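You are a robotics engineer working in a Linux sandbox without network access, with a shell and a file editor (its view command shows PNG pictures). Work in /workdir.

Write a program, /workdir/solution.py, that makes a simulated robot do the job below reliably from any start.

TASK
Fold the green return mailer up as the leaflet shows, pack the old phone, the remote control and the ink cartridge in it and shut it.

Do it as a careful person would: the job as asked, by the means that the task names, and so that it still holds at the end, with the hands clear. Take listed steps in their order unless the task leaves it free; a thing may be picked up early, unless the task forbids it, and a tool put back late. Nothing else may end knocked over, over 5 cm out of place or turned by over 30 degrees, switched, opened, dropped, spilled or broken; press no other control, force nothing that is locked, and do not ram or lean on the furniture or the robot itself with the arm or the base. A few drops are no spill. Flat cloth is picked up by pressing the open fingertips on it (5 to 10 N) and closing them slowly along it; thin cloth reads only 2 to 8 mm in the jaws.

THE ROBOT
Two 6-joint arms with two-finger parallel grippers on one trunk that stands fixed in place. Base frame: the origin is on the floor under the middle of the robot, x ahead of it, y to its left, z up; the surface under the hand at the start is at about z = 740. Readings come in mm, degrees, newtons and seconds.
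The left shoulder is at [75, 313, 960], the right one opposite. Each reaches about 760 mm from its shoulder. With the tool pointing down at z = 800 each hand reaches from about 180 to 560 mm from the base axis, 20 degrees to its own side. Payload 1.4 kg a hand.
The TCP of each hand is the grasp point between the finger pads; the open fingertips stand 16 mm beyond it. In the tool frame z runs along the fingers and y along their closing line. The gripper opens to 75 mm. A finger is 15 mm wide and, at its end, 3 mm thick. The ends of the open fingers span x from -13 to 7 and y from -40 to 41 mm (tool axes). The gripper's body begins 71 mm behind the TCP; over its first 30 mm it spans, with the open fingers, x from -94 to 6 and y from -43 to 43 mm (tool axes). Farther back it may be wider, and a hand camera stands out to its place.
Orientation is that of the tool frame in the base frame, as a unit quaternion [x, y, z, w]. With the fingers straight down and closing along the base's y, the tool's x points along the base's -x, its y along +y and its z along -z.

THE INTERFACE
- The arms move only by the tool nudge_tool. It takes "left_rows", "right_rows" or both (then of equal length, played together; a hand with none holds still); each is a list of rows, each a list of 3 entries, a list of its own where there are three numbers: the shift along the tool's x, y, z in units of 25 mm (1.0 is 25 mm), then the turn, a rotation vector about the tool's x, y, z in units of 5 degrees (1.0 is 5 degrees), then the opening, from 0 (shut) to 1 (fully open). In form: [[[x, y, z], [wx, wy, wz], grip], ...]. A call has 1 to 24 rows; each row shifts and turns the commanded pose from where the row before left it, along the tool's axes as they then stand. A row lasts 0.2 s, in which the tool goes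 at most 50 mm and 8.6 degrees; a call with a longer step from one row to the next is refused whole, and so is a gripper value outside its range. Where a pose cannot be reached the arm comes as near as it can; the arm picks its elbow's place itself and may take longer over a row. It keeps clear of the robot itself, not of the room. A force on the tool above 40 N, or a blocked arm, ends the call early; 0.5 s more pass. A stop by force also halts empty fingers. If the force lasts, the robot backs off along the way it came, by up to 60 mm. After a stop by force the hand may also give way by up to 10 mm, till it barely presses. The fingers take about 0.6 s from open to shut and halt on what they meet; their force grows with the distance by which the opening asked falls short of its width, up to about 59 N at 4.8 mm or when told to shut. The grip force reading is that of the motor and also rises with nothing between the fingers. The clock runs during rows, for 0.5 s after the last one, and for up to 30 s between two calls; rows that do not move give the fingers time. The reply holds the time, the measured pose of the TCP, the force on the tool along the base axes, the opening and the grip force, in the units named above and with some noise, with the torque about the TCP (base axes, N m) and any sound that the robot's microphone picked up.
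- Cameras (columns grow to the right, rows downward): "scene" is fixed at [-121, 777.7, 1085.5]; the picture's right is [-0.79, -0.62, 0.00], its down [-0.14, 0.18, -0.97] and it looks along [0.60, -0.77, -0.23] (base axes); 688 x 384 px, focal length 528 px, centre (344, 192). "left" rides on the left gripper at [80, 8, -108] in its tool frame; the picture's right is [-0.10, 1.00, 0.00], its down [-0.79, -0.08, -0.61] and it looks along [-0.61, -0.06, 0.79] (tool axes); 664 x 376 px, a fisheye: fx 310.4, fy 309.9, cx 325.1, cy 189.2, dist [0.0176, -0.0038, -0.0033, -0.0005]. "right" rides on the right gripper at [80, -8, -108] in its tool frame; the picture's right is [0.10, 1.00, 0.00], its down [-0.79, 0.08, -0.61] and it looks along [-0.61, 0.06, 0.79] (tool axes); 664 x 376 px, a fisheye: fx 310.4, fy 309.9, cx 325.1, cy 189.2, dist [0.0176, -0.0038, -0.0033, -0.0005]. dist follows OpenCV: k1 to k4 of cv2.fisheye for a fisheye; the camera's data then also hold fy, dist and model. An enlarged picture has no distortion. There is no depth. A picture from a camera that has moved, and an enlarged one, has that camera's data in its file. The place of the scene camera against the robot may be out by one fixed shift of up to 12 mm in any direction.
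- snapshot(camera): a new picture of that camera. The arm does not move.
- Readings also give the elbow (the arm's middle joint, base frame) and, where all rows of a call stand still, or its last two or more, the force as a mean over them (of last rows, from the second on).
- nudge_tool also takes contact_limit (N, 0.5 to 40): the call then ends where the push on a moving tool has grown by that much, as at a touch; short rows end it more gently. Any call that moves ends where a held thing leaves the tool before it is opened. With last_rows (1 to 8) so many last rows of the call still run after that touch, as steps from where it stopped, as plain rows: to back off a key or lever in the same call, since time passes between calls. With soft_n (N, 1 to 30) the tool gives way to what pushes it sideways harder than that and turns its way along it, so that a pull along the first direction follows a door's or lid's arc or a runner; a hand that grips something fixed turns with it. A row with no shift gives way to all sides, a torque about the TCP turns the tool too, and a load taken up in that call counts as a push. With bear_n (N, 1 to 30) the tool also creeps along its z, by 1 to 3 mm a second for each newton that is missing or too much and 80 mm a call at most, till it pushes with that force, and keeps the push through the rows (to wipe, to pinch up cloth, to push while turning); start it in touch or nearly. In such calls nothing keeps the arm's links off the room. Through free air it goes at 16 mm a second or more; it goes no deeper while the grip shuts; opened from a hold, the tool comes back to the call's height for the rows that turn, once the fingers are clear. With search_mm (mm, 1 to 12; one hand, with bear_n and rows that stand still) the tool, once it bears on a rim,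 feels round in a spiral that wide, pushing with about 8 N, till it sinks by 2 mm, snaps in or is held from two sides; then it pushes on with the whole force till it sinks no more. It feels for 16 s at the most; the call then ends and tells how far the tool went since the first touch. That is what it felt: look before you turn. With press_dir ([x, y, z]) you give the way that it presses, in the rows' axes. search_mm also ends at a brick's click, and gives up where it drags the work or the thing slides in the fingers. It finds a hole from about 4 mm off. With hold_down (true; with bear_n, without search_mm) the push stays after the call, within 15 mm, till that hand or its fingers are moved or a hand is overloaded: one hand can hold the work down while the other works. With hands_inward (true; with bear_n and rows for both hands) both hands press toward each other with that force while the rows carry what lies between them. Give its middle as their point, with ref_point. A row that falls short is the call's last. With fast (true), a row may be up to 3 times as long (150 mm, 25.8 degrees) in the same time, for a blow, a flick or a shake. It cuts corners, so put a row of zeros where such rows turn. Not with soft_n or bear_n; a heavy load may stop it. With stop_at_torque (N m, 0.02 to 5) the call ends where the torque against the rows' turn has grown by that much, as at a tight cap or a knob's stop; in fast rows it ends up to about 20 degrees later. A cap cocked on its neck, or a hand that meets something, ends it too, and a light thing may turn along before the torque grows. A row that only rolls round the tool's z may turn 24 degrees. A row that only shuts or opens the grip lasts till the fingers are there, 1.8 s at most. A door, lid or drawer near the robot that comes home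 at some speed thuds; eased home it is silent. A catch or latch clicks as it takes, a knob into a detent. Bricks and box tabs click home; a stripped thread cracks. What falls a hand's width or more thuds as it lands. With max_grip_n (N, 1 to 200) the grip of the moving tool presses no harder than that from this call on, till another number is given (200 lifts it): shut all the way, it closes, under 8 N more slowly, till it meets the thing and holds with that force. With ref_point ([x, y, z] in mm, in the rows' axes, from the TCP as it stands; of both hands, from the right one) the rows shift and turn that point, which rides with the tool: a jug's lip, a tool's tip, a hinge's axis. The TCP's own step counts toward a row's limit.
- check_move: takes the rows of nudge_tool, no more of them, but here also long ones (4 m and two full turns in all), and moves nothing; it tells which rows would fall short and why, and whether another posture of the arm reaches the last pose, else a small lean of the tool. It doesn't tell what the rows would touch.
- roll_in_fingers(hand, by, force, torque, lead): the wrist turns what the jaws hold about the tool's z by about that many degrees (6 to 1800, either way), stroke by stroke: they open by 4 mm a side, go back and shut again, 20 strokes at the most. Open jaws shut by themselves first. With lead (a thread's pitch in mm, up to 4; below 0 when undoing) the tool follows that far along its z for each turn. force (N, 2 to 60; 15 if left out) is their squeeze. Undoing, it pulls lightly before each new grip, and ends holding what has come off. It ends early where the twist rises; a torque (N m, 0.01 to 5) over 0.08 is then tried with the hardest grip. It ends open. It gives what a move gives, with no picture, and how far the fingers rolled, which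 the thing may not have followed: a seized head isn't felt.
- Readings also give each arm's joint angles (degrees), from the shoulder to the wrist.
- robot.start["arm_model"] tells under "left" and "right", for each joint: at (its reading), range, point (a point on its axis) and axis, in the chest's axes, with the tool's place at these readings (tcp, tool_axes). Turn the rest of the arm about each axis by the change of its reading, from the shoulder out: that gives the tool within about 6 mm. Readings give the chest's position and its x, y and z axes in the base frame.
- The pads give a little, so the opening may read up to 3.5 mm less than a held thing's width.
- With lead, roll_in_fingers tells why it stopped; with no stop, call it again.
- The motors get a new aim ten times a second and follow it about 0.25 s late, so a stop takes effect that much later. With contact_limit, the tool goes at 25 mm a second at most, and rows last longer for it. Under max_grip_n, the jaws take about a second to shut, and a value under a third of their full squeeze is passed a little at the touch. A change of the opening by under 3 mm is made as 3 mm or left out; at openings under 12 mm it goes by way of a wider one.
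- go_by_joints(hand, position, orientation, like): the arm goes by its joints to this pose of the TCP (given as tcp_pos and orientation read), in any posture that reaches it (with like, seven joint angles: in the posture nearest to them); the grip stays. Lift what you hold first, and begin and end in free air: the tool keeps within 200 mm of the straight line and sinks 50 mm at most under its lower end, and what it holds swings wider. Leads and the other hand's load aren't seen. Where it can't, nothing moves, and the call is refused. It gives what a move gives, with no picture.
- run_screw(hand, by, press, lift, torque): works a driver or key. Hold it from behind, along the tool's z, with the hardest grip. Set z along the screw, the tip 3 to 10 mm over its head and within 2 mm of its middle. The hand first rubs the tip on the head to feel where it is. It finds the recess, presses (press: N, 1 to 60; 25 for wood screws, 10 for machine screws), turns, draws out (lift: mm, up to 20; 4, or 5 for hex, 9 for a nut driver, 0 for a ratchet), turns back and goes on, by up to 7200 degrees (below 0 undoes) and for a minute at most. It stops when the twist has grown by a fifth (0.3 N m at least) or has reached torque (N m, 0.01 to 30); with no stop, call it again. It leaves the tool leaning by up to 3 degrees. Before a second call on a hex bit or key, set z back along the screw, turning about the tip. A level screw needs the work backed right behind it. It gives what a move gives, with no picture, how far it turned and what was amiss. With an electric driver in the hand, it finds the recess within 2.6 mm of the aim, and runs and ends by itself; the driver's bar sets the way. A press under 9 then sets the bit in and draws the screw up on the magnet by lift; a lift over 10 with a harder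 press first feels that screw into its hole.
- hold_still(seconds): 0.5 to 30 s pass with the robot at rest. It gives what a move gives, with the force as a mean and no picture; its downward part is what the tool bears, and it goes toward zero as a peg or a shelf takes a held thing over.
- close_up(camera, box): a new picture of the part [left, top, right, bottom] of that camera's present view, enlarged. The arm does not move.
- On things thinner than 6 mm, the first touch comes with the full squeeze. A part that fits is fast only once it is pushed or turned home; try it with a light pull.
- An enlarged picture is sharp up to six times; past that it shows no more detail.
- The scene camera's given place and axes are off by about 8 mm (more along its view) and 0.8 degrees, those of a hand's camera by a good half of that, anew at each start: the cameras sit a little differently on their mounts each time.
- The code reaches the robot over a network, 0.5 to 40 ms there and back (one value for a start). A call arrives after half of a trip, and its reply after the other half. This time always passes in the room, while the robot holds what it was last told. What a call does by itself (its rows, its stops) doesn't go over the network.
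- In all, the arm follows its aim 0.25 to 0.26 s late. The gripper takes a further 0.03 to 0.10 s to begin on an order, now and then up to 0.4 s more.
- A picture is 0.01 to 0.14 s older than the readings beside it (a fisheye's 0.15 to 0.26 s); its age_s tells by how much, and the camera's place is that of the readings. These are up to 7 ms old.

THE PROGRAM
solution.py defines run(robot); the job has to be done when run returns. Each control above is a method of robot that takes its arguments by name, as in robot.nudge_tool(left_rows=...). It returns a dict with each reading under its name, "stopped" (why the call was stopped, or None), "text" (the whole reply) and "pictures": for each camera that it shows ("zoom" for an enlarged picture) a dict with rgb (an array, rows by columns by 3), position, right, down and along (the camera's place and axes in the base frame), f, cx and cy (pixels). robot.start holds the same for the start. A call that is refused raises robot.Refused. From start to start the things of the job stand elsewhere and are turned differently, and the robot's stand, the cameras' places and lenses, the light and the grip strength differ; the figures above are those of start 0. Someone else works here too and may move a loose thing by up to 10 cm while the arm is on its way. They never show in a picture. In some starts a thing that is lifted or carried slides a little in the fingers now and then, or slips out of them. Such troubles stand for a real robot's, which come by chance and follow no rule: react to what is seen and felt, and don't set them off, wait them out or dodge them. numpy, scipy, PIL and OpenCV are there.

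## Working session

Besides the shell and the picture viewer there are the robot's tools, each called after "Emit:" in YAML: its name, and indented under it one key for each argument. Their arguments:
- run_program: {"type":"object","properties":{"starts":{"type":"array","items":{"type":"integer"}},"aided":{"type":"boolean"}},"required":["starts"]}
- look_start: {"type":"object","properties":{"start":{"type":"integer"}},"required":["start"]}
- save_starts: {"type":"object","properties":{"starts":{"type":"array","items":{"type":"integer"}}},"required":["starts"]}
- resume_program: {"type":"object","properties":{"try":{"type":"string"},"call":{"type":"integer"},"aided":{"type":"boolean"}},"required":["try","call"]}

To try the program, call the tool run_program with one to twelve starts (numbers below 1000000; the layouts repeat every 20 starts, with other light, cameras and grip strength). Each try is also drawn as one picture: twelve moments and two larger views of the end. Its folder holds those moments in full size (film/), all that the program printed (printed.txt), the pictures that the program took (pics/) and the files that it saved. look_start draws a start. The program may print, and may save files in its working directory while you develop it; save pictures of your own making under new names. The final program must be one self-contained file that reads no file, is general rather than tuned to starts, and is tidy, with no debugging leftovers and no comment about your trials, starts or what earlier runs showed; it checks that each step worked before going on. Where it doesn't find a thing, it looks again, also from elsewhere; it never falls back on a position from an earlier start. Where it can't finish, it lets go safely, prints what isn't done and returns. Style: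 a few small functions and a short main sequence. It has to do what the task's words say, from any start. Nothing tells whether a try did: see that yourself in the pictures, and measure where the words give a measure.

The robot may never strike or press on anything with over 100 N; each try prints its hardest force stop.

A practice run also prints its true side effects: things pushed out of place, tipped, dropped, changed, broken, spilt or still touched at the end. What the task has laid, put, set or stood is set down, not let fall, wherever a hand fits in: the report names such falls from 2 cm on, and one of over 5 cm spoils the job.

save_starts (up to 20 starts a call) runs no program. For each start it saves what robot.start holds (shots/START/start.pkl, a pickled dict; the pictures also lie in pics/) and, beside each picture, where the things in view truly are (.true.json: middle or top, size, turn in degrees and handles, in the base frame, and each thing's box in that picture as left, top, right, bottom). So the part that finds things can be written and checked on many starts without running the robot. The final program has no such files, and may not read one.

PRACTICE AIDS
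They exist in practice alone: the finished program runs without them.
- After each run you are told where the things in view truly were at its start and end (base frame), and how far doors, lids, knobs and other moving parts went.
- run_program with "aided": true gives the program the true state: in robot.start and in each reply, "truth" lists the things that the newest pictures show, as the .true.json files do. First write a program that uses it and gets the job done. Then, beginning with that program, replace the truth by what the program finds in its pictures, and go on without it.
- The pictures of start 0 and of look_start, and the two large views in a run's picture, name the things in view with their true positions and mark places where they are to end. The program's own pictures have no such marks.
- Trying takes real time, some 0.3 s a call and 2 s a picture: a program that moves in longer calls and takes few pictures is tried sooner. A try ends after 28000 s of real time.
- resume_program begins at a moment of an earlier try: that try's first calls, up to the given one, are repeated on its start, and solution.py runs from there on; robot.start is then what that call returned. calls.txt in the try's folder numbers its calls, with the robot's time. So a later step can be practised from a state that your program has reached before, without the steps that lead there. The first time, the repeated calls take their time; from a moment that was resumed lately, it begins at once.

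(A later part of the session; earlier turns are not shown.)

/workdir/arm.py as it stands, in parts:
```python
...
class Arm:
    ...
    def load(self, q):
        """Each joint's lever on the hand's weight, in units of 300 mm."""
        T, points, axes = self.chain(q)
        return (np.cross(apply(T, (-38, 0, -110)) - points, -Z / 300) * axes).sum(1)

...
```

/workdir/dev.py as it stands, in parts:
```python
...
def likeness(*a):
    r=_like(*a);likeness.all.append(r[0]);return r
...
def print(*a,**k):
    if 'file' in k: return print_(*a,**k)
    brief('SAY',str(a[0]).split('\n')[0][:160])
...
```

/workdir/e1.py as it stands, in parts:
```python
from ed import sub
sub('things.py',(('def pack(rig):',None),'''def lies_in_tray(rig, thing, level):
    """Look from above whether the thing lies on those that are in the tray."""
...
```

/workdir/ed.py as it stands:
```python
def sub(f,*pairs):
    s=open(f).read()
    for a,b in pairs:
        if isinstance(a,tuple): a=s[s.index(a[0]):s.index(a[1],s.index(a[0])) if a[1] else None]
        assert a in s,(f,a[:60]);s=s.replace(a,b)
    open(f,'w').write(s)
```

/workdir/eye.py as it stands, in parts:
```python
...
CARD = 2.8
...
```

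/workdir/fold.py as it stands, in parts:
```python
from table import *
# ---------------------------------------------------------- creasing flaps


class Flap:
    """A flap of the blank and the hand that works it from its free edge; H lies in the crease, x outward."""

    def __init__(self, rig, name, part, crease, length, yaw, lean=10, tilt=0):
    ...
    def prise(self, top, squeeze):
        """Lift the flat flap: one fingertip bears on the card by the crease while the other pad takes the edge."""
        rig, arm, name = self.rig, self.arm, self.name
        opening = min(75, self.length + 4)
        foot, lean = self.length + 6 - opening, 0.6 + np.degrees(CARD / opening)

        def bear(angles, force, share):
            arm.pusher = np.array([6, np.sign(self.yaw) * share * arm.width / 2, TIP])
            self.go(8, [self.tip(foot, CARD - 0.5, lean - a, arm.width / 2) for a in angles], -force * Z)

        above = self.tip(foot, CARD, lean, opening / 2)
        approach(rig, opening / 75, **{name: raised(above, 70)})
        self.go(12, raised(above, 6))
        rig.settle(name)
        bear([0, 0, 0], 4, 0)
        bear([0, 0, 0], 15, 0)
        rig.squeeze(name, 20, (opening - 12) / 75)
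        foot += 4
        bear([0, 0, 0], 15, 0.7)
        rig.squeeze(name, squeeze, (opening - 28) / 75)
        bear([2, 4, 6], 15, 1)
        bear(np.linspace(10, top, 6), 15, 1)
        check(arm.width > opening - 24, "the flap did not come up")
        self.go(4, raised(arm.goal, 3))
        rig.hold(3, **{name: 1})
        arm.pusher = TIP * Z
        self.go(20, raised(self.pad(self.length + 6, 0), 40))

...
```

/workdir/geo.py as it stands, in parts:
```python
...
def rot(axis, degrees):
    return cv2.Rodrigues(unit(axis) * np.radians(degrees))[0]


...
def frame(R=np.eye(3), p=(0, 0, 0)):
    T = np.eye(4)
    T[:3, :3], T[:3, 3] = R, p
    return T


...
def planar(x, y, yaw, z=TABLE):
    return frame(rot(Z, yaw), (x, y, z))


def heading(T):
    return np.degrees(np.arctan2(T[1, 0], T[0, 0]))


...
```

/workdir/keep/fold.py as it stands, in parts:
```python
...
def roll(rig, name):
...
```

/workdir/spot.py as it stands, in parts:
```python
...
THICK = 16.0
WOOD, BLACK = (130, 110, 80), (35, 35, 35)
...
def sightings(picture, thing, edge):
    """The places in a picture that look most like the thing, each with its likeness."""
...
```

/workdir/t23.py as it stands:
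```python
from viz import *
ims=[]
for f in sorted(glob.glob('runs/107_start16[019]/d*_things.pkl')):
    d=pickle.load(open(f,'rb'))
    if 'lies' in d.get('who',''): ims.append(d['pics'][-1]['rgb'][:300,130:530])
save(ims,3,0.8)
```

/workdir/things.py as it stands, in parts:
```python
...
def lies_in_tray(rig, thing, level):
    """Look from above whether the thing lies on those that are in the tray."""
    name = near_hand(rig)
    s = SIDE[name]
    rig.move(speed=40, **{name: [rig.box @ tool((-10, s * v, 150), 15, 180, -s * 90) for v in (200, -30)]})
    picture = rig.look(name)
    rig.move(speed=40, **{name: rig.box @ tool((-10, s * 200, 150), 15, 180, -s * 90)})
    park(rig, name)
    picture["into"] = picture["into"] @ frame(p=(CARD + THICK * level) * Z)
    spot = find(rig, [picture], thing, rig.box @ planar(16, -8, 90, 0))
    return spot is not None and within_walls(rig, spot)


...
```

```bash
cd /workdir && cat spot.py && cat t22.py && cat dev.py && cat job.py exp_full.py
```

```text
from tray import *
# ------------------------------------------------------- finding the things

THICK = 16.0
WOOD, BLACK = (130, 110, 80), (35, 35, 35)
LOOKS = {  # each top as rectangles: from and to along it, from and to across it, colour
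    "old phone": [(-51, 51, -22, 22, BLACK), (-48, -6, -18, 18, (105, 105, 100)), (9, 42, -17, 17, (95, 105, 85)),
                  (-2, 5, -17, -6, (130, 35, 30)), (-2, 5, -4, 4, (140, 140, 140)), (-2, 5, 6, 17, (40, 100, 50))],
    "remote control": [(-55, 55, -19, 19, (100, 98, 97)), (12, 35, -7, 7, (45, 45, 45)), (16, 31, -11, 11, (45, 45, 45)),
                       *[(u, u + 7, v, v + 7, (40, 40, 40)) for u in (-42, -30, -18, -6) for v in (-14, -4, 7)],
                       (20, 27, -3, 4, (135, 135, 135)), (44, 53, 4, 13, (140, 35, 30))],
    "ink cartridge": [(-36, 36, -24, 24, (180, 172, 162)), (-27, -12, -14, 14, (125, 120, 115)), (36, 41, -2, 18, BLACK),
                      (-3, 9, -16, 16, (115, 110, 105)), (14, 33, -21, 21, (30, 120, 145))]}


def tones(rgb):
    """Brightness and two tints, as logarithms, so that the light only shifts them."""
    return np.log(np.float32(rgb) + 6) @ np.float32([[0.33, 1, 0], [0.33, -1, -1.5], [0.33, 0, 1.5]])


def portrait(thing, places, sides=(0, 0)):
    """The tones at places on and round a thing whose sides show by that much, and which places count."""
    canvas, (*_, length, _, width, body) = np.full((160, 160, 3), WOOD, np.float32), LOOKS[thing][0]
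    for shift in np.linspace(0, sides, 12).round().astype(int):
        cv2.rectangle(canvas, 80 + shift[::-1] - (width, length), 79 + shift[::-1] + (width, length), np.multiply(body, 0.7), -1)
    for u0, u1, v0, v1, colour in LOOKS[thing]:
        canvas[80 + u0:80 + u1, 80 + v0:80 + v1] = colour
    counts = np.all(np.abs(places) <= np.add(LOOKS[thing][0][1:4:2], 8), axis=-1)
    return sample(cv2.GaussianBlur(tones(canvas), (0, 0), 2.5), places[..., ::-1] + 79.5), np.float32(counts)


def grid(length, width, step):
    return np.moveaxis(np.mgrid[-length:length + 1:step, -width:width + 1:step], 0, 2).astype(float)


def view(picture, pose, places, reach=15):
    """The tones that a picture shows at places in a pose's plane, less their mean, and whether it shows them."""
    if "tones" not in picture:
        picture["tones"] = tones(cv2.GaussianBlur(picture["rgb"], (0, 0), 1))
    points = apply(picture["into"] @ pose, places @ np.eye(2, 3))
    pixels = project(picture, points)
    seen = sample(picture["clear"], pixels) * (points[..., 2] > 0)
    return centred(sample(picture["tones"], pixels), seen, reach), seen


def centred(patch, seen, reach=15):
    """A patch less its mean nearby, which takes out shadows and sheen."""
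    mean = cv2.blur(patch * seen[..., None], (reach, reach)) / (cv2.blur(seen, (reach, reach))[..., None] + 1e-3)
    return (patch - mean) * seen[..., None]


def likeness(picture, thing, start):
    """How much the picture looks like the thing at the best pose near the given x, y and heading, and that pose."""
    places = grid(*np.add(LOOKS[thing][0][1:4:2], 7), 2)
    eye = inv(picture["into"] @ planar(*start))[:3, 3]
    model = portrait(thing, places, THICK * eye[:2] / eye[2])[0]

    def score(x):
        patch, seen = view(picture, planar(*x, TABLE + THICK), places)
        a, b = cv2.GaussianBlur(patch, (0, 0), 1), centred(model, seen)
        return 2 * np.sum(a * b) / (np.sum(a * a + b * b) + 1) * min(1, seen.mean() + 0.2)

    x = climb(score, start, (3, 1))
    return score(x), x


def sightings(picture, thing, edge):
    """The places in a picture that look most like the thing, each with its likeness."""
    top, seen = view(picture, planar(0, 0, 0, TABLE + THICK), CELLS, 41)
    fit = ((cv2.blur(seen, (11, 11)) > 0.85) & (CELLS[..., 1] < edge))[15:-15, 15:-15]
    best = []
    for angle in range(0, 360, 20):
        model, counts = portrait(thing, grid(15 * CELL, 15 * CELL, CELL) @ rot(Z, angle)[:2, :2])
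        match = np.nan_to_num(cv2.matchTemplate(top, model, cv2.TM_CCOEFF_NORMED, mask=counts), posinf=0) * fit
        i, j = np.unravel_index(match.argmax(), match.shape)
        best.append((match[i, j], *CELLS[i + 15, j + 15], angle))
    return [likeness(picture, thing, start[1:]) for start in sorted(best)[-4:]]


def find(rig, pictures, thing, near=None):
    """The pose of a thing if the pictures show it; a pose where it is expected is tried too."""
    tried = [sighting for picture in pictures for sighting in sightings(picture, thing, rig.edge)]
    if near is not None:
        tried.append(likeness(pictures[0], thing, (*near[:2, 3], heading(near))))
    score, x = max(tried, key=lambda sighting: sighting[0])
    return planar(*x) if score > 0.6 else None
from dry import *
things.find=lambda *a:None
Dry.look=lambda s,n:{'into':np.eye(4)}
tab('in',lambda r:lies_in_tray(r,'old phone',0),xs=(340,355,370,385,400),ys=(-110,-75,-35,0,40,100))
import pickle, glob, os, time, traceback, sys
np.set_printoptions(precision=1, suppress=True, linewidth=220)
def log(*a):
    with open('log.txt','a') as f: print(*a,file=f)
def brief(*a):
    log('##',*a)
import builtins;print_=builtins.print
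SHORT={'front wall':'F','back wall':'B','lid':'Lid','tuck flap':'Tuck'}
PART={'front':'F','back':'B','lid':'Lid','tuck':'Tuck'}
for _h in HANDS:
    for _t,_p,_k in(('front ear','front ear','fe'),('back ear','back ear','be'),('outer wall','outer','o'),('wall top','top','t'),('inner wall','inner','i'),('lid wing','wing','w')):
        SHORT[_h+' '+_t]=PART[_h+' '+_p]=_h[0]+_k
def I(v): return '['+' '.join('%d'%round(x) for x in v)+']'
def absorb(rig,reply):
    T=rig.__dict__.setdefault('truth',{})
    for x in reply.get('truth',[]):
        k=x['name'].replace('green return mailer ','')
        if k in SHORT: T[SHORT[k]]=x['now']
        elif k=='green return mailer': T['box']=(*x['centre'],x['yaw']+90,x['tilt'])
        elif k in('old phone','remote control','ink cartridge'): T[k.split()[-1][:4]]=(*x['centre'],x['yaw']+90,x.get('tilt',0))
def changes(rig):
    old=rig.__dict__.setdefault('old',{});ch=[]
    for k,a in rig.__dict__.get('truth',{}).items():
        if np.abs(np.array(a)-np.array(old.get(k,0))).max()>1.5: ch.append('%s=%s'%(k,I(a) if np.ndim(a) else '%.0f'%a));old[k]=a
    return ' '.join(ch)
def who():
    f=sys._getframe(2);n=[]
    while f:
        c=f.f_code.co_name
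        if c not in('play','move','_logged','_track','<module>','run','trial','attempt','go','bear','<lambda>','_survey','send','hold') and f.f_globals is globals(): n.append(c)
        f=f.f_back
    return '<'.join(n[:2])
_send=Rig.send
def _logged(rig,rows,**o):
    try: return _send(rig,rows,**o)
    finally:
        if 'reply' not in rig.__dict__: return
        absorb(rig,rig.reply);s=''
        for h in rows:
            a=rig[h];d=inv(rig.box)[:3,:3]@gap(a.goal,a.pose)[:3]
            s+=' %s%s o%s w%.1f'%(h[0].upper(),I(apply(inv(rig.box)@a.pose,TIP*Z)),I(d),a.width)+(' f%s'%I(a.force) if np.abs(a.push).max()>7 else '')
        snd=[str(v) for k,v in rig.reply.items() if 'sound' in k or 'hear' in k]
        log('%.0f'%rig.reply['time_s'],who()+s,changes(rig),*snd)
        t=[l[:90] for l in rig.reply['text'].split('\n') if ('stopped' in l and 'held thing' not in l) or 'out of reach' in l]
        if t: brief('!',who(),t)
Rig.send=_logged
_reh=Rig.rehearse
def _rehearsed(rig,orders):
    before={h:[p[0,3] for p,_ in o] for h,o in orders.items()};r=_reh(rig,orders)
    d=max(p[0,3]-x for h,o in orders.items() for (p,_),x in zip(o,before[h]))
    if d>0: log('%.0f'%rig.reply['time_s'] if 'reply' in rig.__dict__ else 0,'shy',d)
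    return r
Rig.rehearse=_rehearsed
_look=Rig.look
def _looked(rig,name):
    snap=rig.robot.snapshot
    class R:
        def snapshot(s,**k):
            r=snap(**k);absorb(rig,r);return r
        def __getattr__(s,k): return getattr(rob,k)
    rob,rig.robot=rig.robot,R()
    try: p=_look(rig,name)
    finally: rig.robot=rob
    p['truth']=dict(rig.__dict__.get('truth',{}));rig.__dict__.setdefault('pics',[]).append(p);return p
Rig.look=_looked
def dump(rig,tag,**more):
    rig.n=rig.__dict__.get('n',0)+1
    pics=[{k:v for k,v in p.items() if k!='colours'} for p in rig.__dict__.pop('pics',[])]
    pickle.dump(dict(pics=pics,box=rig.box,angle=dict(rig.angle),off=rig.__dict__.get('off'),**more),open('d%02d_%s.pkl'%(rig.n,tag),'wb'))
def truebox(rig):
    b=rig.truth.get('box');return planar(b[0],b[1],b[3]) if b else rig.box
def mark(rig,name):
    rig.hold()
    d={k:v for k,v in rig.__dict__.items() if k not in('robot','arms','pics')}
    pickle.dump((d,{h:rig[h].__dict__ for h in HANDS}),open('ck_%s_%.1f.pkl'%(name,rig.reply['time_s']),'wb'))
def restore(robot):
    best=None
    for f in sorted(glob.glob('/workdir/runs/*/ck_*.pkl'),reverse=True):
        if abs(float(f.split('_')[-1][:-4])-robot.start['time_s'])<0.15 and os.path.getsize(f)>0:
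            d,arms=pickle.load(open(f,'rb'))
            e=sum(np.abs(np.array(d['reply'][h+'_tcp_pos'])-robot.start[h+'_tcp_pos']).sum() for h in HANDS)
            if best is None or e<best[0]-0.3: best=(e,f,d,arms)
    e,f,d,arms=best;log('restored',f,e)
    rig=Rig.__new__(Rig);rig.creased=set();rig.__dict__.update(d);rig.robot=robot;rig.arms={}
    for h in HANDS:
        rig.arms[h]=Arm.__new__(Arm);rig[h].__dict__.update(arms[h]);rig[h].sent=rig[h].__dict__.get('sent',rig[h].command)
    return rig
_fit=fit_mailer
def fit_mailer(*a,**k):
    r=_fit(*a,**k);fit_mailer.q=r[2];return r
_track=track
def track(rig,hands=HANDS,worked=()):
    before=(rig.box,dict(rig.angle))
    try: _track(rig,hands,worked)
    finally:
        e=gap(rig.__dict__.get('off',np.eye(4))@truebox(rig),rig.box)
        T=rig.__dict__.get('truth',{})
        ang=' '.join('%s=%.0f/%.0f'%(PART[k],a,T.get(PART[k],np.nan)) for k,a in rig.angle.items() if k in worked or abs(a-T.get(PART[k],a))>4)
        brief('%.0f'%rig.reply['time_s'],who(),I([*rig.box[:2,3],heading(rig.box)]),'e%.1f,%.1f,%.1f q%.2f'%(*e[[0,1,5]],fit_mailer.q),ang)
        dump(rig,'track',before=before,worked=list(worked))
    if len(hands)==2: mark(rig,'t%d'%rig.n)
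_cal=calibrate
def calibrate(*a):
    r=_cal(*a);calibrate.m=r[1];calibrate.n=len(a[1]);return r
_survey=survey
def survey(rig,views):
    try: r=_survey(rig,views)
    except Exception: dump(rig,'survey');raise
    rig.off=rig.box@inv(truebox(rig));m=calibrate.m
    brief('survey n%d'%calibrate.n,I([*rig.box[:2,3],heading(rig.box)]),'off',gap(truebox(rig),rig.box)[[0,1,5]],'max %.1f rms %.2f'%(np.abs(m).max(),m[36:].std()),'tips',np.abs(m[-8:]).max().round(1))
    rig.pics=r;dump(rig,'survey',arms={h:rig[h].__dict__ for h in HANDS});mark(rig,'s%d'%rig.n);return r
_plan=plan
def plan(rig,p):
    g=_plan(rig,p);brief('plan',g[0][:2,3],g[1][:2,3],round(heading(g[1])),'edge',rig.edge);return g
_find=find;_like=likeness
def likeness(*a):
    r=_like(*a);likeness.all.append(r[0]);return r
def find(rig,pics,thing,near=None):
    likeness.all=[];p=_find(rig,pics,thing,near);T=rig.truth;k=thing.split()[-1][:4];o=''
    if p is not None and k in T: e=gap(rig.off@planar(*T[k][:2],T[k][3]),p);o='%s e%.0f,%.0f,%.0f'%(I(p[:2,3]),*e[[0,1,5]])
    brief('things',who()[:6],len(pics),k,'%.2f'%max(likeness.all),o)
    if p is None or 'lies_in' in who(): rig.pics=[{k:v for k,v in p.items() if k!='tones'} for p in pics];dump(rig,'things',edge=rig.edge,thing=thing,who=who())
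    rig.pics=[];return p
def print(*a,**k):
    if 'file' in k: return print_(*a,**k)
    brief('SAY',str(a[0]).split('\n')[0][:160])
def scene(rig,p=(0,0,40),size=160):
    c=rig.scene
    P=apply(inv(camera_pose(c)),apply(rig.box,p));x,y=project(c,P);w=size/P[2]*c['f']
    rig.robot.close_up(camera='scene',box=[int(max(0,x-w*1.4)),int(max(0,y-w)),int(min(688,x+w*1.4)),int(min(384,y+w))])
def run(robot):
    try:
        if robot.start['time_s']>1: rig=restore(robot)
        else: rig=Rig(robot);rig.scene={k:v for k,v in robot.start['pictures']['scene'].items() if k!='rgb'};absorb(rig,robot.start)
        trial(rig);brief('END',rig.truth and {k:round(v) for k,v in rig.truth.items() if np.ndim(v)==0})
    except (Failed,robot.Refused) as e: brief('FAILED',str(e)[:200],[(f.name,f.lineno) for f in traceback.extract_tb(e.__traceback__)[2:5]])
    except Exception as e: brief(traceback.format_exc()[-700:])
from lid import *
# ------------------------------------------------------------------ the job

STAGES = {"laying out the blank": lay_out, "creasing its flaps": crease_flaps, "building the tray": build_tray,
          "packing the three things": pack, "shutting the mailer": close}


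def run(robot):
    rig, to_do = Rig(robot), list(STAGES)
    try:
        while to_do:
            STAGES[to_do[0]](rig)
            to_do.pop(0)
        print("The mailer is folded, packed and shut.")
    except (Failed, robot.Refused) as trouble:
        back_off(rig, *HANDS)
        print("Stopped at: %s. Not done: %s." % (trouble, ", ".join(to_do)))
def trial(rig):
    if rig.place is None: lay_out(rig)
    if len(rig.latched)<2:
        crease_flaps(rig);build_tray(rig)
    if 'left wing' not in rig.angle: pack(rig)
    close(rig)
```

```bash
cd /workdir && cat arm.py moves.py
```

```text
from geo import *
# -------------------------------------------------------------------- arms

JOINTS = [0, 1, 3, 4, 5, 6]
FRICTION = np.array([0.37, 0.3, 0.83, 0.6, 0.65, 0.6])  # degrees that an unloaded joint trails its aim
LOAD_FRICTION = np.array([0, 0.72, 0, 1.2, 0, 0])
STIFFNESS = np.array([80, 80, 80, 10, 10, 10]) * 1000 * np.radians(1) ** 2  # N mm for a degree of lag and of turn
TIP = 16.0


class Arm:
    """Kinematics of one arm, with the errors of its joints and of its camera's mount."""

    def __init__(self, start, name):
        model, chest = start["arm_model"][name], np.array(start["chest position"])
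        self.name = name
        self.home = np.array(model["at"])[JOINTS]
        self.range = np.array(model["range"])[JOINTS]
        self.points = np.array(model["point"])[JOINTS] + chest
        self.axes = np.array([unit(model["axis"][j]) for j in JOINTS])
        self.cross = [np.cross(np.eye(3), a) for a in self.axes]
        self.tool = frame(square(model["tool_axes"]), model["tcp"] + chest)
        self.q = self.home
        self.read(start)
        self.given_mount = inv(self.fk(self.q)) @ camera_pose(start["pictures"][name])
        self.set_errors(np.zeros(18))
        self.grip, self.pusher, self.trim, self.clear = 1.0, TIP * Z, np.eye(4), None
        self.relax()
        self.command = self.sent = self.fk(self.q)

    def set_errors(self, errors):
        self.errors = errors
        self.offset, self.shift, self.sag = errors[:6], errors[6:9], errors[9:12]
        self.mount = frame(twist(errors[12:])[:3, :3] @ self.given_mount[:3, :3],
                           self.given_mount[:3, 3] + errors[12:15])

    def read(self, reply):
        pose = frame(Rotation.from_quat(reply[self.name + "_orientation"]).as_matrix(),
                     reply[self.name + "_tcp_pos"])
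        self.q = self.ik(pose, np.array(reply[self.name + "_joint angles"])[JOINTS], -5)[0]
        self.width = reply[self.name + "_gripper_width"]
        self.force = np.array(reply[self.name + "_ft_force"])

    def relax(self):
        """Aim at the present posture, without any push."""
        self.aim, self.lead, self.push = self.q, np.zeros(6), np.zeros(3)

    def chain(self, q):
        R, p, points, axes = np.eye(3), np.zeros(3), [], []
        for point, axis, K, t in zip(self.points, self.axes, self.cross, np.radians(q - self.home)):
            points.append(R @ point + p)
            axes.append(R @ axis)
            R = R @ (np.eye(3) + np.sin(t) * K + (1 - np.cos(t)) * K @ K)
            p = points[-1] - R @ point
        return frame(R, p) @ self.tool, np.array(points), np.array(axes)

    def fk(self, q):
        return self.chain(q)[0]

    def jacobian(self, q):
        T, points, axes = self.chain(q)
        return T, np.vstack([np.radians(np.cross(axes, T[:3, 3] - points).T), axes.T])

    def ik(self, pose, q, margin=0.0):
        weight = np.array([1, 1, 1, 3, 3, 3.0])
        for _ in range(40):
            T, J = self.jacobian(q)
            miss, J = gap(T, pose) * weight, J * weight[:, None]
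            if np.linalg.norm(miss) < 0.03:
                break
            step = np.linalg.solve(J.T @ J + 0.02 * np.eye(6), J.T @ miss)
            q = np.clip(q + step * min(1, 20 / np.abs(step).max()),
                        self.range[:, 0] + margin, self.range[:, 1] - margin)
        return q, np.linalg.norm(miss)

    def load(self, q):
        """Each joint's lever on the hand's weight, in units of 300 mm."""
        T, points, axes = self.chain(q)
        return (np.cross(apply(T, (-38, 0, -110)) - points, -Z / 300) * axes).sum(1)

    def friction(self, q):
        return FRICTION + LOAD_FRICTION * np.abs(self.load(q))

    def bend(self, q):
        """True joint angles less the read ones."""
        return self.offset + np.r_[0, self.sag, 0, 0] * self.load(q)

    def true(self, q):
        return frame(p=self.shift) @ self.fk(q + self.bend(q))

    def solve(self, pose, q):
        """Joint readings at which the tool truly stands at the pose, and by how much it misses."""
        miss = 0
        for _ in range(2):
            bend = self.bend(q)
            q, miss = self.ik(frame(p=-self.shift) @ pose, q + bend, -4)
            q = q - bend
        kept = np.clip(q, self.range[:, 0] + 2.5, self.range[:, 1] - 2.5)
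        return kept, miss + 4 * np.abs(kept - q).sum()

    @property
    def pose(self):
        return self.true(self.q)

    @property
    def goal(self):
        return self.true(self.aim)

    def order(self, aim, lead, grip):
        """The next pose to command on the way to the given joint aim, with the opening."""
        T, J = self.jacobian(aim)
        effort = np.r_[self.push, np.radians(np.cross(T[:3, :3] @ self.pusher, self.push))] @ J
        target = self.fk(aim + lead + effort / STIFFNESS)
        step = gap(self.command, target)
        part = min(1, 44 / (np.linalg.norm(step[:3]) + 1e-9), 8.3 / (np.linalg.norm(step[3:]) + 1e-9))
        self.command = blend(self.command, target, part)
        self.aim, self.lead, self.grip, self.arrived = aim, lead, grip, part == 1
        return self.command.copy(), float(grip)

    def rows(self, orders):
        """Orders as rows of the robot's tools."""
        steps = [gap(np.eye(4), inv(a) @ b) for a, (b, _) in zip([self.sent] + [pose for pose, _ in orders], orders)]
        return [[(d[:3] / 25).tolist(), (d[3:] / 5).tolist(), grip] for d, (_, grip) in zip(steps, orders)]

    def lead_for(self, aim):
        """The lead that overcomes each joint's friction on the way to the aim."""
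        friction = self.friction(aim)
        return np.clip(self.lead + 8 * (aim - self.aim), -friction, friction)


def camera_pose(picture):
    return frame(square([picture["right"], picture["down"], picture["along"]]), picture["position"])


def steps(start, poses, speed):
    """Poses at most `speed` mm apart along a path through the given ones."""
    path = []
    for pose in poses:
        d = gap(start, pose)
        n = int(np.ceil(max(np.linalg.norm(d[:3]) / speed, np.linalg.norm(d[3:]) / min(7, speed / 2), 1e-6)))
        path += [blend(start, pose, (i + 1) / n) for i in range(n)]
        start = pose
    return path


class Rig:
    """The robot: moves in true poses, and keeps what is known of the mailer."""

    def __init__(self, robot):
        self.robot = robot
        self.arms = {name: Arm(robot.start, name) for name in HANDS}
        self.heard = []
        self.box, self.angle, self.latched, self.creased = planar(340, 0, 0), {}, set(), set()
        self.place = self.edge = self.carried = None

    def __getitem__(self, name):
        return self.arms[name]

    def rehearse(self, orders):
        """Shift orders that come too near the trunk away from it, and tell what still falls short."""
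        if not any(np.abs(row[:2]).max() > 0.001 for name in orders for row in self[name].rows(orders[name])):
            return None
        for _ in range(9):
            rows = {name + "_rows": self[name].rows([(frame(p=-4 * X) @ pose, grip) for pose, grip in orders[name]])
                    for name in orders}
            short = re.findall(r"(left|right) hand would fall short: row ([\d, ]+) \((.*)", self.robot.check_move(**rows)["text"])
            if not any("robot's body" in why for _, _, why in short):
                break
            for name, numbers, why in short:
                for number in re.findall(r"\d+", numbers):
                    orders[name][int(number) - 1][0][0, 3] += 3
        return short

    def send(self, orders, **options):
        """Carry out orders; if a change in the grip ends them early, tell at which."""
        for first in range(0, len(next(iter(orders.values()))), 24):
            part = {name: poses[first:first + 24] for name, poses in orders.items()}
            trouble = self.rehearse(part)
            if not trouble:
                self.reply = self.robot.nudge_tool(**{name + "_rows": self[name].rows(part[name]) for name in part}, **options)
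                self.heard += [str(self.reply[key]) for key in self.reply if "sound" in key or "hear" in key]
                trouble = self.reply["stopped"] or [self.reply[key] for key in self.reply if "out of reach" in key]
                for name, arm in self.arms.items():
                    arm.read(self.reply)
                    arm.sent = arm.fk(arm.q) if trouble else part[name][-1][0] if name in part else arm.sent
            if trouble:
                for arm in self.arms.values():
                    arm.command = arm.sent
                if "held thing left" in trouble:
                    return first + int(re.search(r"row (\d+)", self.reply["text"])[1]) - 1
                for name in orders:
                    self[name].relax()
                raise Failed("a move was cut short: %s" % (trouble,))

    def play(self, paths, grips, pushes):
        """Play paths of equal length, one pose to a row, while the pushes change evenly to the given ones."""
        plans, rows, stages = {name: [] for name in paths}, {name: [] for name in paths}, []
        pushes = {name: pushes.get(name, self[name].push) for name in paths}
        for name, path in paths.items():
            q = self[name].aim
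            for pose in path:
                q, miss = self[name].solve(pose, q)
                if miss > 8:
                    raise Failed("the %s hand cannot reach %s" % (name, pose[:3, 3].round()))
                plans[name].append(q)
        for done, aims in enumerate(zip(*plans.values())):
            for name, push in pushes.items():
                self[name].push = self[name].push + (push - self[name].push) / (len(plans[name]) - done)
            leads = [self[name].lead_for(aim) for name, aim in zip(plans, aims)]
            while not stages or stages[-1] < done or not all(self[name].arrived for name in plans):
                stages.append(done)
                for name, aim, lead in zip(plans, aims, leads):
                    rows[name].append(self[name].order(aim, lead, grips.get(name, self[name].grip)))
        at = self.send(rows)
        if at is not None:
            for name, plan in plans.items():
                self[name].aim = plan[stages[at]]
            self.hold(1)
            self.play({name: path[stages[at]:] for name, path in paths.items()}, grips, pushes)

    def move(self, speed=25, grips={}, pushes={}, **ways):
        """Move one hand or both, each to a pose or through a list of poses; both arrive together."""
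        paths = {name: steps(self[name].goal, way if isinstance(way, list) else [way], speed)
                 for name, way in ways.items()}
        count = max(map(len, paths.values()))
        for name, path in paths.items():
            path = [self[name].goal] + path
            at = np.arange(1, count + 1) * (len(path) - 1) / count
            paths[name] = [blend(path[min(int(t), len(path) - 2)], path[min(int(t), len(path) - 2) + 1],
                                 t - min(int(t), len(path) - 2)) for t in at]
        self.play(paths, grips, pushes)

    def bear(self, **pushes):
        """Change the forces with which hands push, where they are."""
        self.move(pushes=pushes, **{name: [self[name].goal] * 3 for name in pushes})

    def hold(self, count=1, **grips):
        """Stand still for some rows, with new openings if any are given."""
        if self.send({name: [arm.order(arm.aim, arm.lead, grips.get(name, arm.grip)) for _ in range(count)]
                      for name, arm in self.arms.items()}) is not None:
            self.hold(count)

    def squeeze(self, name, force, grip=0):
        """Shut the fingers on what lies between them with that force."""
        arm = self[name]
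        self.send({name: [arm.order(arm.aim, arm.lead, grip) for _ in range(4)]}, max_grip_n=force)

    def settle(self, *names, within=0.8, tries=5):
        """In free air: work each joint up to its aim."""
        before = {name: np.inf for name in names}
        self.hold(1)
        for _ in range(tries):
            rows = {}
            for name in names:
                arm = self[name]
                off = gap(arm.pose, arm.goal)
                if np.linalg.norm(off[:3]) > within or np.linalg.norm(off[3:]) > within:
                    miss, friction = arm.aim - arm.q, arm.friction(arm.q)
                    stuck = np.abs(arm.q - before[name]) < 0.02
                    lead = np.where(miss * arm.lead > 0, arm.lead + miss + 0.15 * stuck * friction * np.sign(miss),
                                    0.85 * friction * np.sign(miss))
                    lead = np.clip(np.where(np.abs(miss) > 0.06 + 0.1 * (np.arange(6) > 2), lead, arm.lead), -3, 3)
                    rows[name], before[name] = [arm.order(arm.aim, lead, arm.grip) for _ in range(3)], arm.q
            if not rows:
                return
            self.send(rows)

    def anchor(self, name):
        """In free air: command the aim outright, since stops and opening a grip shift the commanded pose."""
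        arm = self[name]
        pose = arm.fk(arm.aim)
        arm.read(self.robot.go_by_joints(hand=name, position=pose[:3, 3].tolist(), like=np.insert(arm.aim, 2, 0).tolist(),
                                         orientation=Rotation.from_matrix(pose[:3, :3]).as_quat().tolist()))
        arm.command, arm.sent, arm.lead, arm.push = pose, pose, np.zeros(6), np.zeros(3)

    def look(self, name):
        """A picture of a hand's camera at rest, with the joint readings that belong to it."""
        arm = self[name]
        for _ in range(4):
            before = arm.pose
            self.hold(1)
            if np.all(np.abs(gap(before, arm.pose)) < (2.5, 2.5, 2.5, 0.6, 0.6, 0.6)):
                break
        picture = self.robot.snapshot(camera=name)["pictures"][name]
        picture["hand"], picture["q"] = name, arm.ik(camera_pose(picture) @ inv(arm.given_mount), arm.q, -5)[0]
        picture["into"], picture["clear"] = arm.trim @ inv(self.camera(picture)), arm.clear
        return picture

    def camera(self, picture):
        arm = self[picture["hand"]]
        return arm.true(picture["q"]) @ arm.mount

from card import *
# --------------------------------------------------------------- basic moves


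def other(name):
    return HANDS[name == "left"]


def tool(p, lean=0, toward=0, yaw=0, at=(0, 0, TIP)):
    """The hand with its point `at` on p, turned by yaw and leaning toward the heading `toward`."""
    R = rot(rot(Z, toward) @ Y, lean) @ rot(Z, yaw) @ DOWN
    return frame(R, np.array(p, float) - R @ np.array(at, float))


def standing(p, lean=0, toward=0, yaw=0):
    """The shut hand with the lowest corner of its fingertips at the height of p."""
    pose = tool(p, lean, toward, yaw)
    lowest = apply(pose, [(x, y, TIP) for x in (-5, 6) for y in (-2.5, 2.5)])[:, 2].min()
    return frame(p=(p[2] - lowest) * Z) @ pose


def raised(pose, height):
    return frame(p=height * Z) @ pose


def aloft(pose):
    return raised(pose, max(0, TABLE + 150 - pose[2, 3]))


def approach(rig, grip, **poses):
    """Come to the poses from above."""
    rig.move(speed=40, grips={name: grip for name in poses},
             **{name: [aloft(blend(rig[name].goal, pose, 0.85)), pose] for name, pose in poses.items()})


def press(rig, force, **poses):
    approach(rig, 0, **{name: raised(p, 40) for name, p in poses.items()})
    set_down(rig, force, **poses)


def set_down(rig, force, **poses):
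    """Set shut fingertips down from above and keep them bearing down."""
    rig.move(speed=12, **{name: raised(p, 6) for name, p in poses.items()})
    rig.settle(*poses, within=1.5, tries=2)
    rig.move(speed=4, **{name: raised(p, -0.5) for name, p in poses.items()})
    for share in (min(3, force), force):
        rig.bear(**{name: -share * Z for name in poses})


def lift(rig, height, *names):
    """Stop bearing down and rise."""
    for name in names:
        rig[name].push, rig[name].pusher = 0 * Z, TIP * Z
    rig.move(speed=15, **{name: raised(rig[name].goal, height) for name in names})


def pinch(rig, name, grasp, opening=0.5, force=200):
    """Come along the fingers' length and take card between them."""
    approach(rig, opening, **{name: grasp @ frame(p=-60 * Z)})
    rig.settle(name, within=2, tries=2)
    rig.move(speed=12, **{name: grasp})
    rig.squeeze(name, force)
    check(rig[name].width > 1.2, "the fingers found no card")


def let_go(rig, name, back=85, wider=18):
    """Open a pinch, draw the fingers back along their length, but hardly toward the trunk, and park."""
    arm = rig[name]
    arm.relax()
    rig.hold(2)
    rig.hold(3, **{name: max(arm.grip, min(1, (arm.width + wider) / 75))})
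    arm.relax()
    arm.pusher, away = TIP * Z, -arm.goal[:3, 2]
    away[0] = max(away[0], np.interp(arm.goal[0, 3], (330, 400), (0, -0.6)))
    rig.move(speed=20, **{name: frame(p=back * unit(away)) @ arm.goal})
    park(rig, name)


def lookout(rig, name):
    s = SIDE[name]
    return tool((320, np.clip(rig.box[1, 3], -120, 40) + s * 250, TABLE + 220), 20, s * 100, -s * 80)


def park(rig, *names):
    """Go up and aside, to where the hands' cameras see the mailer."""
    names = [name for name in names if np.abs(gap(rig[name].goal, lookout(rig, name))).max() > 25]
    for name in names:
        rig[name].push, rig[name].pusher = 0 * Z, TIP * Z
    try:
        if names:
            rig.move(speed=40, **{name: aloft(rig[name].goal) for name in names})
            rig.move(speed=40, grips={name: 1 for name in names}, **{name: lookout(rig, name) for name in names})
    except Failed:
        for name in names:
            rig[name].aim = rig[name].solve(lookout(rig, name), rig[name].home)[0]
    for name in names:
        rig.anchor(name)


def track(rig, hands=HANDS, worked=()):
    """Look where the mailer is and how far its panels are folded."""
    park(rig, *hands)
    angles, fits = {**{part: 0 for part in worked}, **rig.angle}, []
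    for turn, anywhere in itertools.product((0, 25, -25), (False, True)):
        if not anywhere:
            if turn:
                rig.move(speed=40, **{name: raised(lookout(rig, name), 30) @ frame(rot(Z, turn)) for name in hands})
            pictures = [rig.look(name) for name in hands]
        fits.append(fit_mailer(pictures, rig.box, angles, worked, anywhere))
        if fits[-1][2] > 0.88:
            break
    box, angle, quality = max(fits, key=lambda fit: fit[2])
    check(quality > 0.78, "the mailer is not to be seen as it should be")
    rig.box, rig.angle = box, angle


def attempt(rig, what, done, step, *args, hands=HANDS, worked=()):
    """Repeat a step till it has worked, with a look at the mailer after each go."""
    for _ in range(5):
        if done():
            return
        try:
            step(rig, *args)
        except (Failed, rig.robot.Refused) as trouble:
            print("%s: %s" % (what, trouble))
            back_off(rig, *sorted(hands, key=lambda name: name not in what))
        track(rig, hands, worked)
    check(done(), what)


def back_off(rig, *names):
    """After a mishap: let go of everything and draw back, hand by hand, since one may be in the other's way."""
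    for name in names * 3:
        arm = rig[name]
        try:
            if np.abs(gap(arm.pose, lookout(rig, name))).max() > 25:
                let_go(rig, name, 70 * (arm.pose[2, 3] < TABLE + 230), 75)
        except (Failed, rig.robot.Refused):
            with contextlib.suppress(rig.robot.Refused):
                arm.aim = arm.solve(frame(p=(15, 0, 20)) @ arm.pose, arm.q)[0]
                rig.anchor(name)
```

```bash
cd /workdir && cat geo.py | head -40 && cat build.py && cat ed.py viz.py && grep -n "np.roll(corners" card.py && cat lid.py
```

```text
import contextlib
import itertools
import re

import cv2
import numpy as np
from scipy.spatial.transform import Rotation

# ---------------------------------------------------------------- geometry

X, Y, Z = np.eye(3)
DOWN = np.diag([-1.0, 1.0, -1.0])
TABLE = 740.0
HANDS = ("left", "right")
SIDE = {"left": 1, "right": -1}


class Failed(Exception):
    """A step did not work and cannot be put right."""


def check(condition, trouble):
    if not condition:
        raise Failed(trouble)


def unit(v):
    v = np.asarray(v, float)
    return v / np.linalg.norm(v)


def rot(axis, degrees):
    return cv2.Rodrigues(unit(axis) * np.radians(degrees))[0]


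def rotvec(R):
    return np.degrees(Rotation.from_matrix(R).as_rotvec())


def frame(R=np.eye(3), p=(0, 0, 0)):
import sys,re
out=''
for f in sys.argv[1:]:
    out+=re.sub(r'^from (geo|arm|eye|dev|card|job|things|fold|lid|moves|table|tray|spot) import \*\n','',open(f).read(),flags=re.M).strip('\n')+'\n\n\n'
open('solution.py','w').write(out.rstrip('\n')+'\n')
def sub(f,*pairs):
    s=open(f).read()
    for a,b in pairs:
        if isinstance(a,tuple): a=s[s.index(a[0]):s.index(a[1],s.index(a[0])) if a[1] else None]
        assert a in s,(f,a[:60]);s=s.replace(a,b)
    open(f,'w').write(s)
from table import *
import pickle,glob
def load(run,n): return pickle.load(open(glob.glob('runs/%s*/d%02d_*.pkl'%(run,n))[0],'rb'))
def overlay(p,box,angles,col=(255,0,0)):
    im=p['rgb'].copy();m=mailer_mask(p,folded(box,angles))
    cv2.drawContours(im,cv2.findContours(m,cv2.RETR_LIST,cv2.CHAIN_APPROX_NONE)[0],-1,col,1);return im
PART={'front':'F','back':'B','lid':'Lid','tuck':'Tuck'}
for h in HANDS:
    for p_,k in(('front ear','fe'),('back ear','be'),('outer','o'),('top','t'),('inner','i'),('wing','w')): PART[h+' '+p_]=h[0]+k
def truth(d):
    T=d['pics'][-1]['truth'];b=T['box']
    return d['off']@planar(b[0],b[1],b[3]),{k:T.get(v,0) for k,v in PART.items()}
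def save(ims,cols,scale=1,f='v/a.png'):
    ims=[cv2.resize(np.ascontiguousarray(i),None,fx=scale,fy=scale,interpolation=cv2.INTER_AREA) for i in ims]
    while len(ims)%cols: ims.append(ims[0]*0)
    cv2.imwrite(f,np.vstack([np.hstack(ims[i:i+cols]) for i in range(0,len(ims),cols)])[...,::-1])
23:                      for a, b in zip(corners, np.roll(corners, -1, 0, ))])
from things import *
# ---------------------------------------------------------------------- lid

LID_HINGE = np.array([57.4, 0, 74.5])
LID = 109.4


def forward(angle):
    """The direction that has turned from upright toward the front by that angle."""
    return rot(Y, -angle) @ Z


def make_room(rig):
    """Bring the open mailer to where both arms reach its lid and keep away from what stands beside the table."""
    if rig.angle.get("lid", 0) < 20:
        place_tray(rig, 364, np.clip(rig.edge - 345, -85, -35))


def crease_wing(rig, name):
    """While the other hand holds the tuck flap: pinch a wing, turn it with the wrist, and push it on with one finger."""
    make_room(rig)
    s, B, arm = SIDE[name], rig.box, rig[name]
    crease, grasp = np.array([57.4, s * 87, 136]), tool((57.4, s * 135, 136), 62, s * 90, -s * 90)
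    finger = np.sign(grasp[0, 1]) * Y

    def at(angle, width=CARD):
        turned = hinge(crease, s * Z, min(angle, 113)) @ grasp
        tip = apply(hinge(crease, s * Z, angle) @ grasp, TIP * Z)
        return B @ frame(p=tip - apply(turned, TIP * Z + finger * (width - CARD) / 2)) @ turned

    def reached():
        rig.hold(1)
        u, v, _ = apply(inv(B) @ arm.pose, TIP * Z + finger * (arm.width - CARD) / 2) - crease
        return np.degrees(np.arctan2(-u, s * v)) % 360

    pinch(rig, other(name), B @ tool(LID_HINGE + (0, -s * 70, LID + 35), 60, -s * 90, s * 90))
    start = rig.angle.get(name + " wing", 0)
    first = max(start, 28)
    askew = hinge(apply(at(start), TIP * Z), s * Z, first - start) @ at(start)
    approach(rig, 0.55, **{name: askew @ frame(p=-55 * Z)})
    rig.settle(name, within=2, tries=2)
    rig.move(speed=12, **{name: askew})
    rig.move(speed=4, grips={name: 0.15}, **{name: at(first)})
    rig.squeeze(name, 200)
    check(arm.width > 1.2, "the wing is not in the fingers")
    rig.move(speed=12, **{name: [at(angle) for angle in np.linspace(first + 7, 113, 8)]})
    arm.pusher = TIP * Z + finger * 8.5
    rig.move(speed=5, grips={name: 17 / 75}, **{name: at(120, 17)})
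    now, share = reached(), 1
    for _ in range(12):
        rig.move(speed=4, pushes={name: B[:3, :3] @ (share, -s * share / 2, 0)}, **{name: at(min(now + 18, 158), 17)})
        before, now = now, reached()
        if now > 154:
            break
        share = min(1.75, share + 0.25 * (now < before + 8))
    rig.robot.hold_still(seconds=14)
    rig.creased.add(name)
    rig.angle[name + " wing"] = 90
    rig.move(speed=10, pushes={name: 0 * Z}, **{name: [at(angle, 17) for angle in np.linspace(141, 88, 4)]})
    arm.pusher = TIP * Z
    rig.move(speed=15, **{name: arm.goal @ frame(p=-55 * Z)})
    park(rig, name)
    let_go(rig, other(name), 50)


def crease_tuck(rig, name):
    """Pinch the tuck flap and turn it forward with the wrist, while the lid is bent back to add to the angle."""
    s, now = SIDE[name], (rig.angle.get("lid", 0), rig.angle.get("tuck", 0))

    def at(lid, tuck):
        apex = LID_HINGE + s * 20 * Y + LID * forward(lid)
        return rig.box @ hinge(apex, -Y, lid + tuck) @ tool(apex + 52 * Z, 45, s * 90, -s * 90)

    pin(rig, other(name), -25, 93, 35, 12, 77)
    pinch(rig, name, at(*now), 0.7)
    rig[name].pusher = apply(inv(at(0, 0)) @ rig.box, LID_HINGE + s * 20 * Y + LID * Z)
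    rig.move(speed=10, pushes={name: rig.box[:3, :3] @ (1.5, 0, -5)}, **{name: [at(*a) for a in np.linspace(now, (-32, 114), 14)]})
    check(rig[name].width > 1.2, "the tuck flap slipped away")
    rig.robot.hold_still(seconds=12)
    rig.move(speed=12, pushes={name: 0 * Z}, **{name: [at(*a) for a in np.linspace((-32, 114), (8, 62), 8)]})
    rig.angle.update(lid=0, tuck=64)
    let_go(rig, name, 55)
    lift(rig, 40, other(name))


def shut(rig, name):
    """Astride the tuck's crease: bend the tuck in past the front wall, then press the lid down."""
    make_room(rig)
    s, B, reach = SIDE[name], rig.box, 50
    lid, tuck = rig.angle["back"] + rig.angle.get("lid", 0) - 90, rig.angle["tuck"]

    def astride(lid, tuck, width, lean, finger):
        apex = LID_HINGE + (0, s * 10, 0) + LID * forward(lid)
        if finger < 0:
            p = apex + reach * forward(lid + tuck) - 1.4 * forward(lid + tuck + 90)
        else:
            p = apex - reach * forward(lid) - 1.4 * forward(lid + 90)
        corner = (6, finger * s * width / 2, TIP)
        return B @ tool(p, lean, 180, -s * 90, corner) @ hinge(corner, Y, -np.interp(lid, (60, 90), (58, 25)))

    def go(lid, tuck, width, lean, finger, down):
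        rig[name].pusher = np.array([6, (finger > 0) * s * width / 2, TIP])
        rig.move(speed=6, grips={name: width / 75}, pushes={name: -down * Z},
                 **{name: astride(lid, tuck, width, lean, finger)})

    def lean(lid, tuck):
        return np.clip(lid + tuck / 2 - 90, -32, 24)

    inside = lid > 66 and tuck > 75
    first = astride(lid, 90, 75, 3, 1) if inside else astride(lid, tuck, 75, lean(lid, tuck), -1)
    rig.move(speed=35, grips={name: 1}, **{name: [frame(p=B[:3, 1] * s * 50) @ raised(first, 35), raised(first, 20)]})
    rig.move(speed=15, **{name: raised(first, 5)})
    rig.settle(name, within=2, tries=2)
    if not inside:
        go(lid, tuck + 3, 75, lean(lid, tuck), -1, 2)
        way = [(lid + 6, 90), (lid + 12, 100)] if lid < 12 else [(lid + 2, 114)]
        way += [(a, b) for a, b in ((25, 106), (38, 114), (50, 118), (60, 118), (68, 114)) if a > way[-1][0]]
        for lid, tuck in way:
            go(lid, tuck, min(75, 2 * reach * np.cos(np.radians(tuck / 2)) + 2.4), lean(lid, tuck), -1, 3 + 0.5 * (lid > 20))
            check(gap(rig[name].goal, rig[name].pose)[2] < 16, "the lid does not go down")
    B = frame(p=gap(rig[name].goal, rig[name].pose)[:3] * (1, 1, 0)) @ B
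    go(max(lid, 76), 90, 75, 3, 1, 7)
    go(91, 90, 75, -3, 1, 11)
    rig.robot.hold_still(seconds=20)
    rig.angle.update(lid=91, tuck=88)
    lift(rig, 120, name)


def close(rig):
    for name in HANDS:
        wing = name + " wing"
        attempt(rig, "creasing the " + wing, lambda: name in rig.creased and rig.angle[wing] > 62, crease_wing, name, worked=[wing])
    attempt(rig, "creasing the tuck flap", lambda: rig.angle.get("tuck", 0) > 50, crease_tuck, "left", worked=["lid", "tuck"])
    attempt(rig, "shutting the lid", lambda: rig.angle["lid"] > 85, shut, "left", worked=["lid", "tuck"])
    flaps = ["left wing", "right wing", "tuck"]
    track(rig, worked=flaps)
    check(all(rig.angle[part] > 60 for part in flaps), "a flap of the lid is not inside")
```

```bash
cd /workdir && python3 t23.py; ls -t *.png | head -3
```

```text
ls: cannot access '*.png': No such file or directory
```

View /workdir/v/a.png

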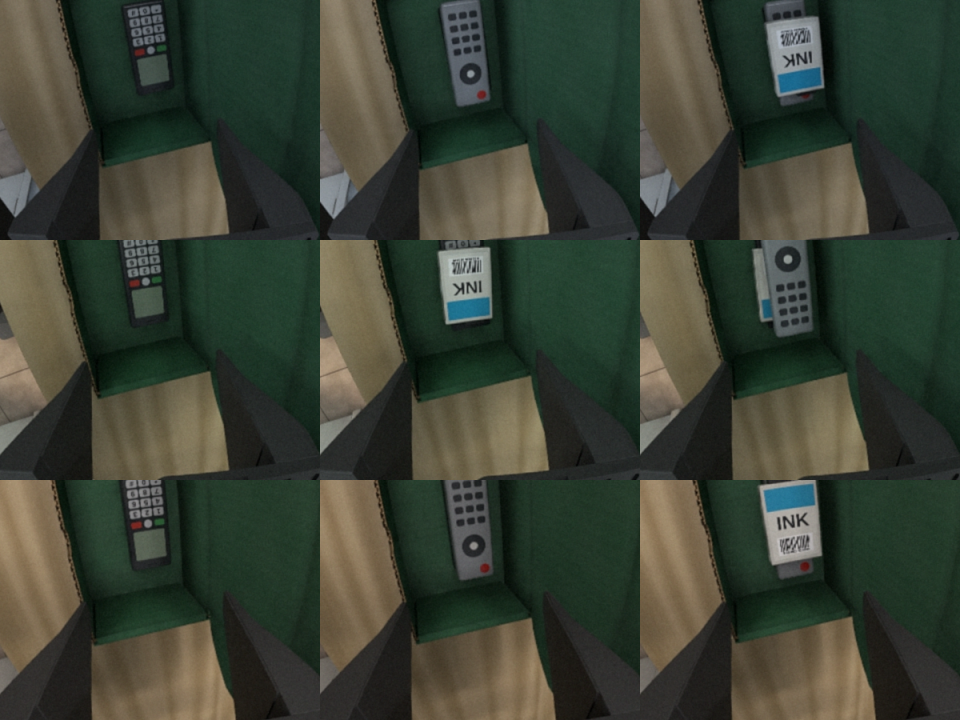

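```bash
cd /workdir && python3 - <<'E'
from ed import sub
sub('spot.py',
 ('WOOD, BLACK = (130, 110, 80), (35, 35, 35)','WOOD, DARK_GREEN, BLACK = (130, 110, 80), (25, 50, 35), (35, 35, 35)'),
 ('def portrait(thing, places, sides=(0, 0)):','def portrait(thing, places, ground, sides=(0, 0)):'),
 ('np.full((160, 160, 3), WOOD, np.float32)','np.full((160, 160, 3), ground, np.float32)'),
 ('portrait(thing, places, THICK * eye[:2] / eye[2])','portrait(thing, places, picture.get("ground", WOOD), THICK * eye[:2] / eye[2])'),
 ('@ rot(Z, angle)[:2, :2])','@ rot(Z, angle)[:2, :2], picture.get("ground", WOOD))'))
sub('things.py',
 ('for v in (200, -30)]','for v in (200, 20)]'),
 ('    picture["into"] = picture["into"] @ frame(p=(CARD + THICK * level) * Z)\n','    picture.update(into=picture["into"] @ frame(p=(CARD + THICK * level) * Z), ground=DARK_GREEN)\n'))
sub('card.py',('np.roll(corners, -1, 0, )','np.roll(corners, -1, 0)'))
sub('geo.py',('import contextlib\n','import collections\nimport contextlib\n'))
sub('arm.py',('        self.heard = []\n','        self.heard, self.tries = [], collections.Counter()\n'))
sub('fold.py',
 ('foot, lean = self.length + 6 - opening, 0.6 + np.degrees(CARD / opening)\n','foot, lean = self.length + 6 - opening, PRISE_LEANS[rig.tries[self.part] % len(PRISE_LEANS)]\n        rig.tries[self.part] += 1\n'),
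 ('creasing flaps\n\n\n','creasing flaps\n\nPRISE_LEANS = (2.8, 3.5, 2.2, 3.2, 1.8)  # degrees; the hand\'s true lean is uncertain, so each new go takes another\n\n\n'))
sub('dev.py',('rig.creased=set();','rig.creased=set();rig.carried=None;rig.tries=collections.Counter();'))
E
cat > t24.py <<'E'
from viz import *
import things,spot
from spot import *
class R: edge=1000
for f in sorted(glob.glob('runs/107_start1*/d*_things.pkl')):
    d=pickle.load(open(f,'rb'))
    if 'lies' in d.get('who',''):
        p=d['pics'][-1];o=[]
        for g in (WOOD,DARK_GREEN,(40,70,50)):
            p['ground']=g
            t=sightings(p,d['thing'],1000)
            o.append(max(x[0] for x in t))
            o.append(max(likeness(p,d['thing'],(*(d['box']@planar(16,-8,a,0))[:2,3],heading(d['box'])+a))[0] for a in (90,-90)))
        print(f[9:17],d['thing'][:5],np.round(o,2))
E
python3 t24.py; grep -n "CARD =" *.py | head -2
```

```text
start160 old p [0.1  0.6  0.9  0.89 0.92 0.91]
start160 remot [0.18 0.29 0.94 0.93 0.89 0.88]
start160 ink c [0.58 0.57 0.9  0.9  0.84 0.84]
start161 old p [0.44 0.6  0.9  0.9  0.92 0.92]
start161 ink c [0.63 0.63 0.94 0.93 0.91 0.9 ]
start161 remot [0.27 0.25 0.75 0.76 0.7  0.69]
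start162 old p [0.49 0.27 0.84 0.84 0.74 0.73]
start162 ink c [0.64 0.64 0.94 0.94 0.89 0.89]
start162 remot [0.06 0.23 0.81 0.81 0.75 0.75]
start166 old p [0.26 0.64 0.89 0.89 0.93 0.92]
start166 ink c [0.66 0.66 0.94 0.94 0.92 0.91]
start166 remot [0.26 0.34 0.8  0.79 0.76 0.76]
start169 old p [0.68 0.68 0.87 0.86 0.92 0.91]
start169 remot [0.21 0.35 0.93 0.92 0.9  0.9 ]
start169 ink c [0.58 0.56 0.9  0.89 0.85 0.84]
start170 old p [0.41 0.25 0.86 0.86 0.75 0.75]
start170 remot [0.24 0.11 0.82 0.82 0.68 0.68]
start170 ink c [0.51 0.51 0.85 0.85 0.77 0.77]
start176 old p [0.4  0.36 0.8  0.8  0.75 0.75]
start176 ink c [0.58 0.58 0.91 0.91 0.85 0.85]
start176 remot [0.22 0.17 0.79 0.79 0.69 0.7 ]
start178 old p [0.47 0.33 0.82 0.81 0.77 0.76]
start178 remot [0.27 0.17 0.83 0.83 0.73 0.73]
start178 ink c [0.58 0.58 0.89 0.89 0.84 0.84]
eye.py:50:CARD = 2.8
solution.py:439:CARD = 2.8
```

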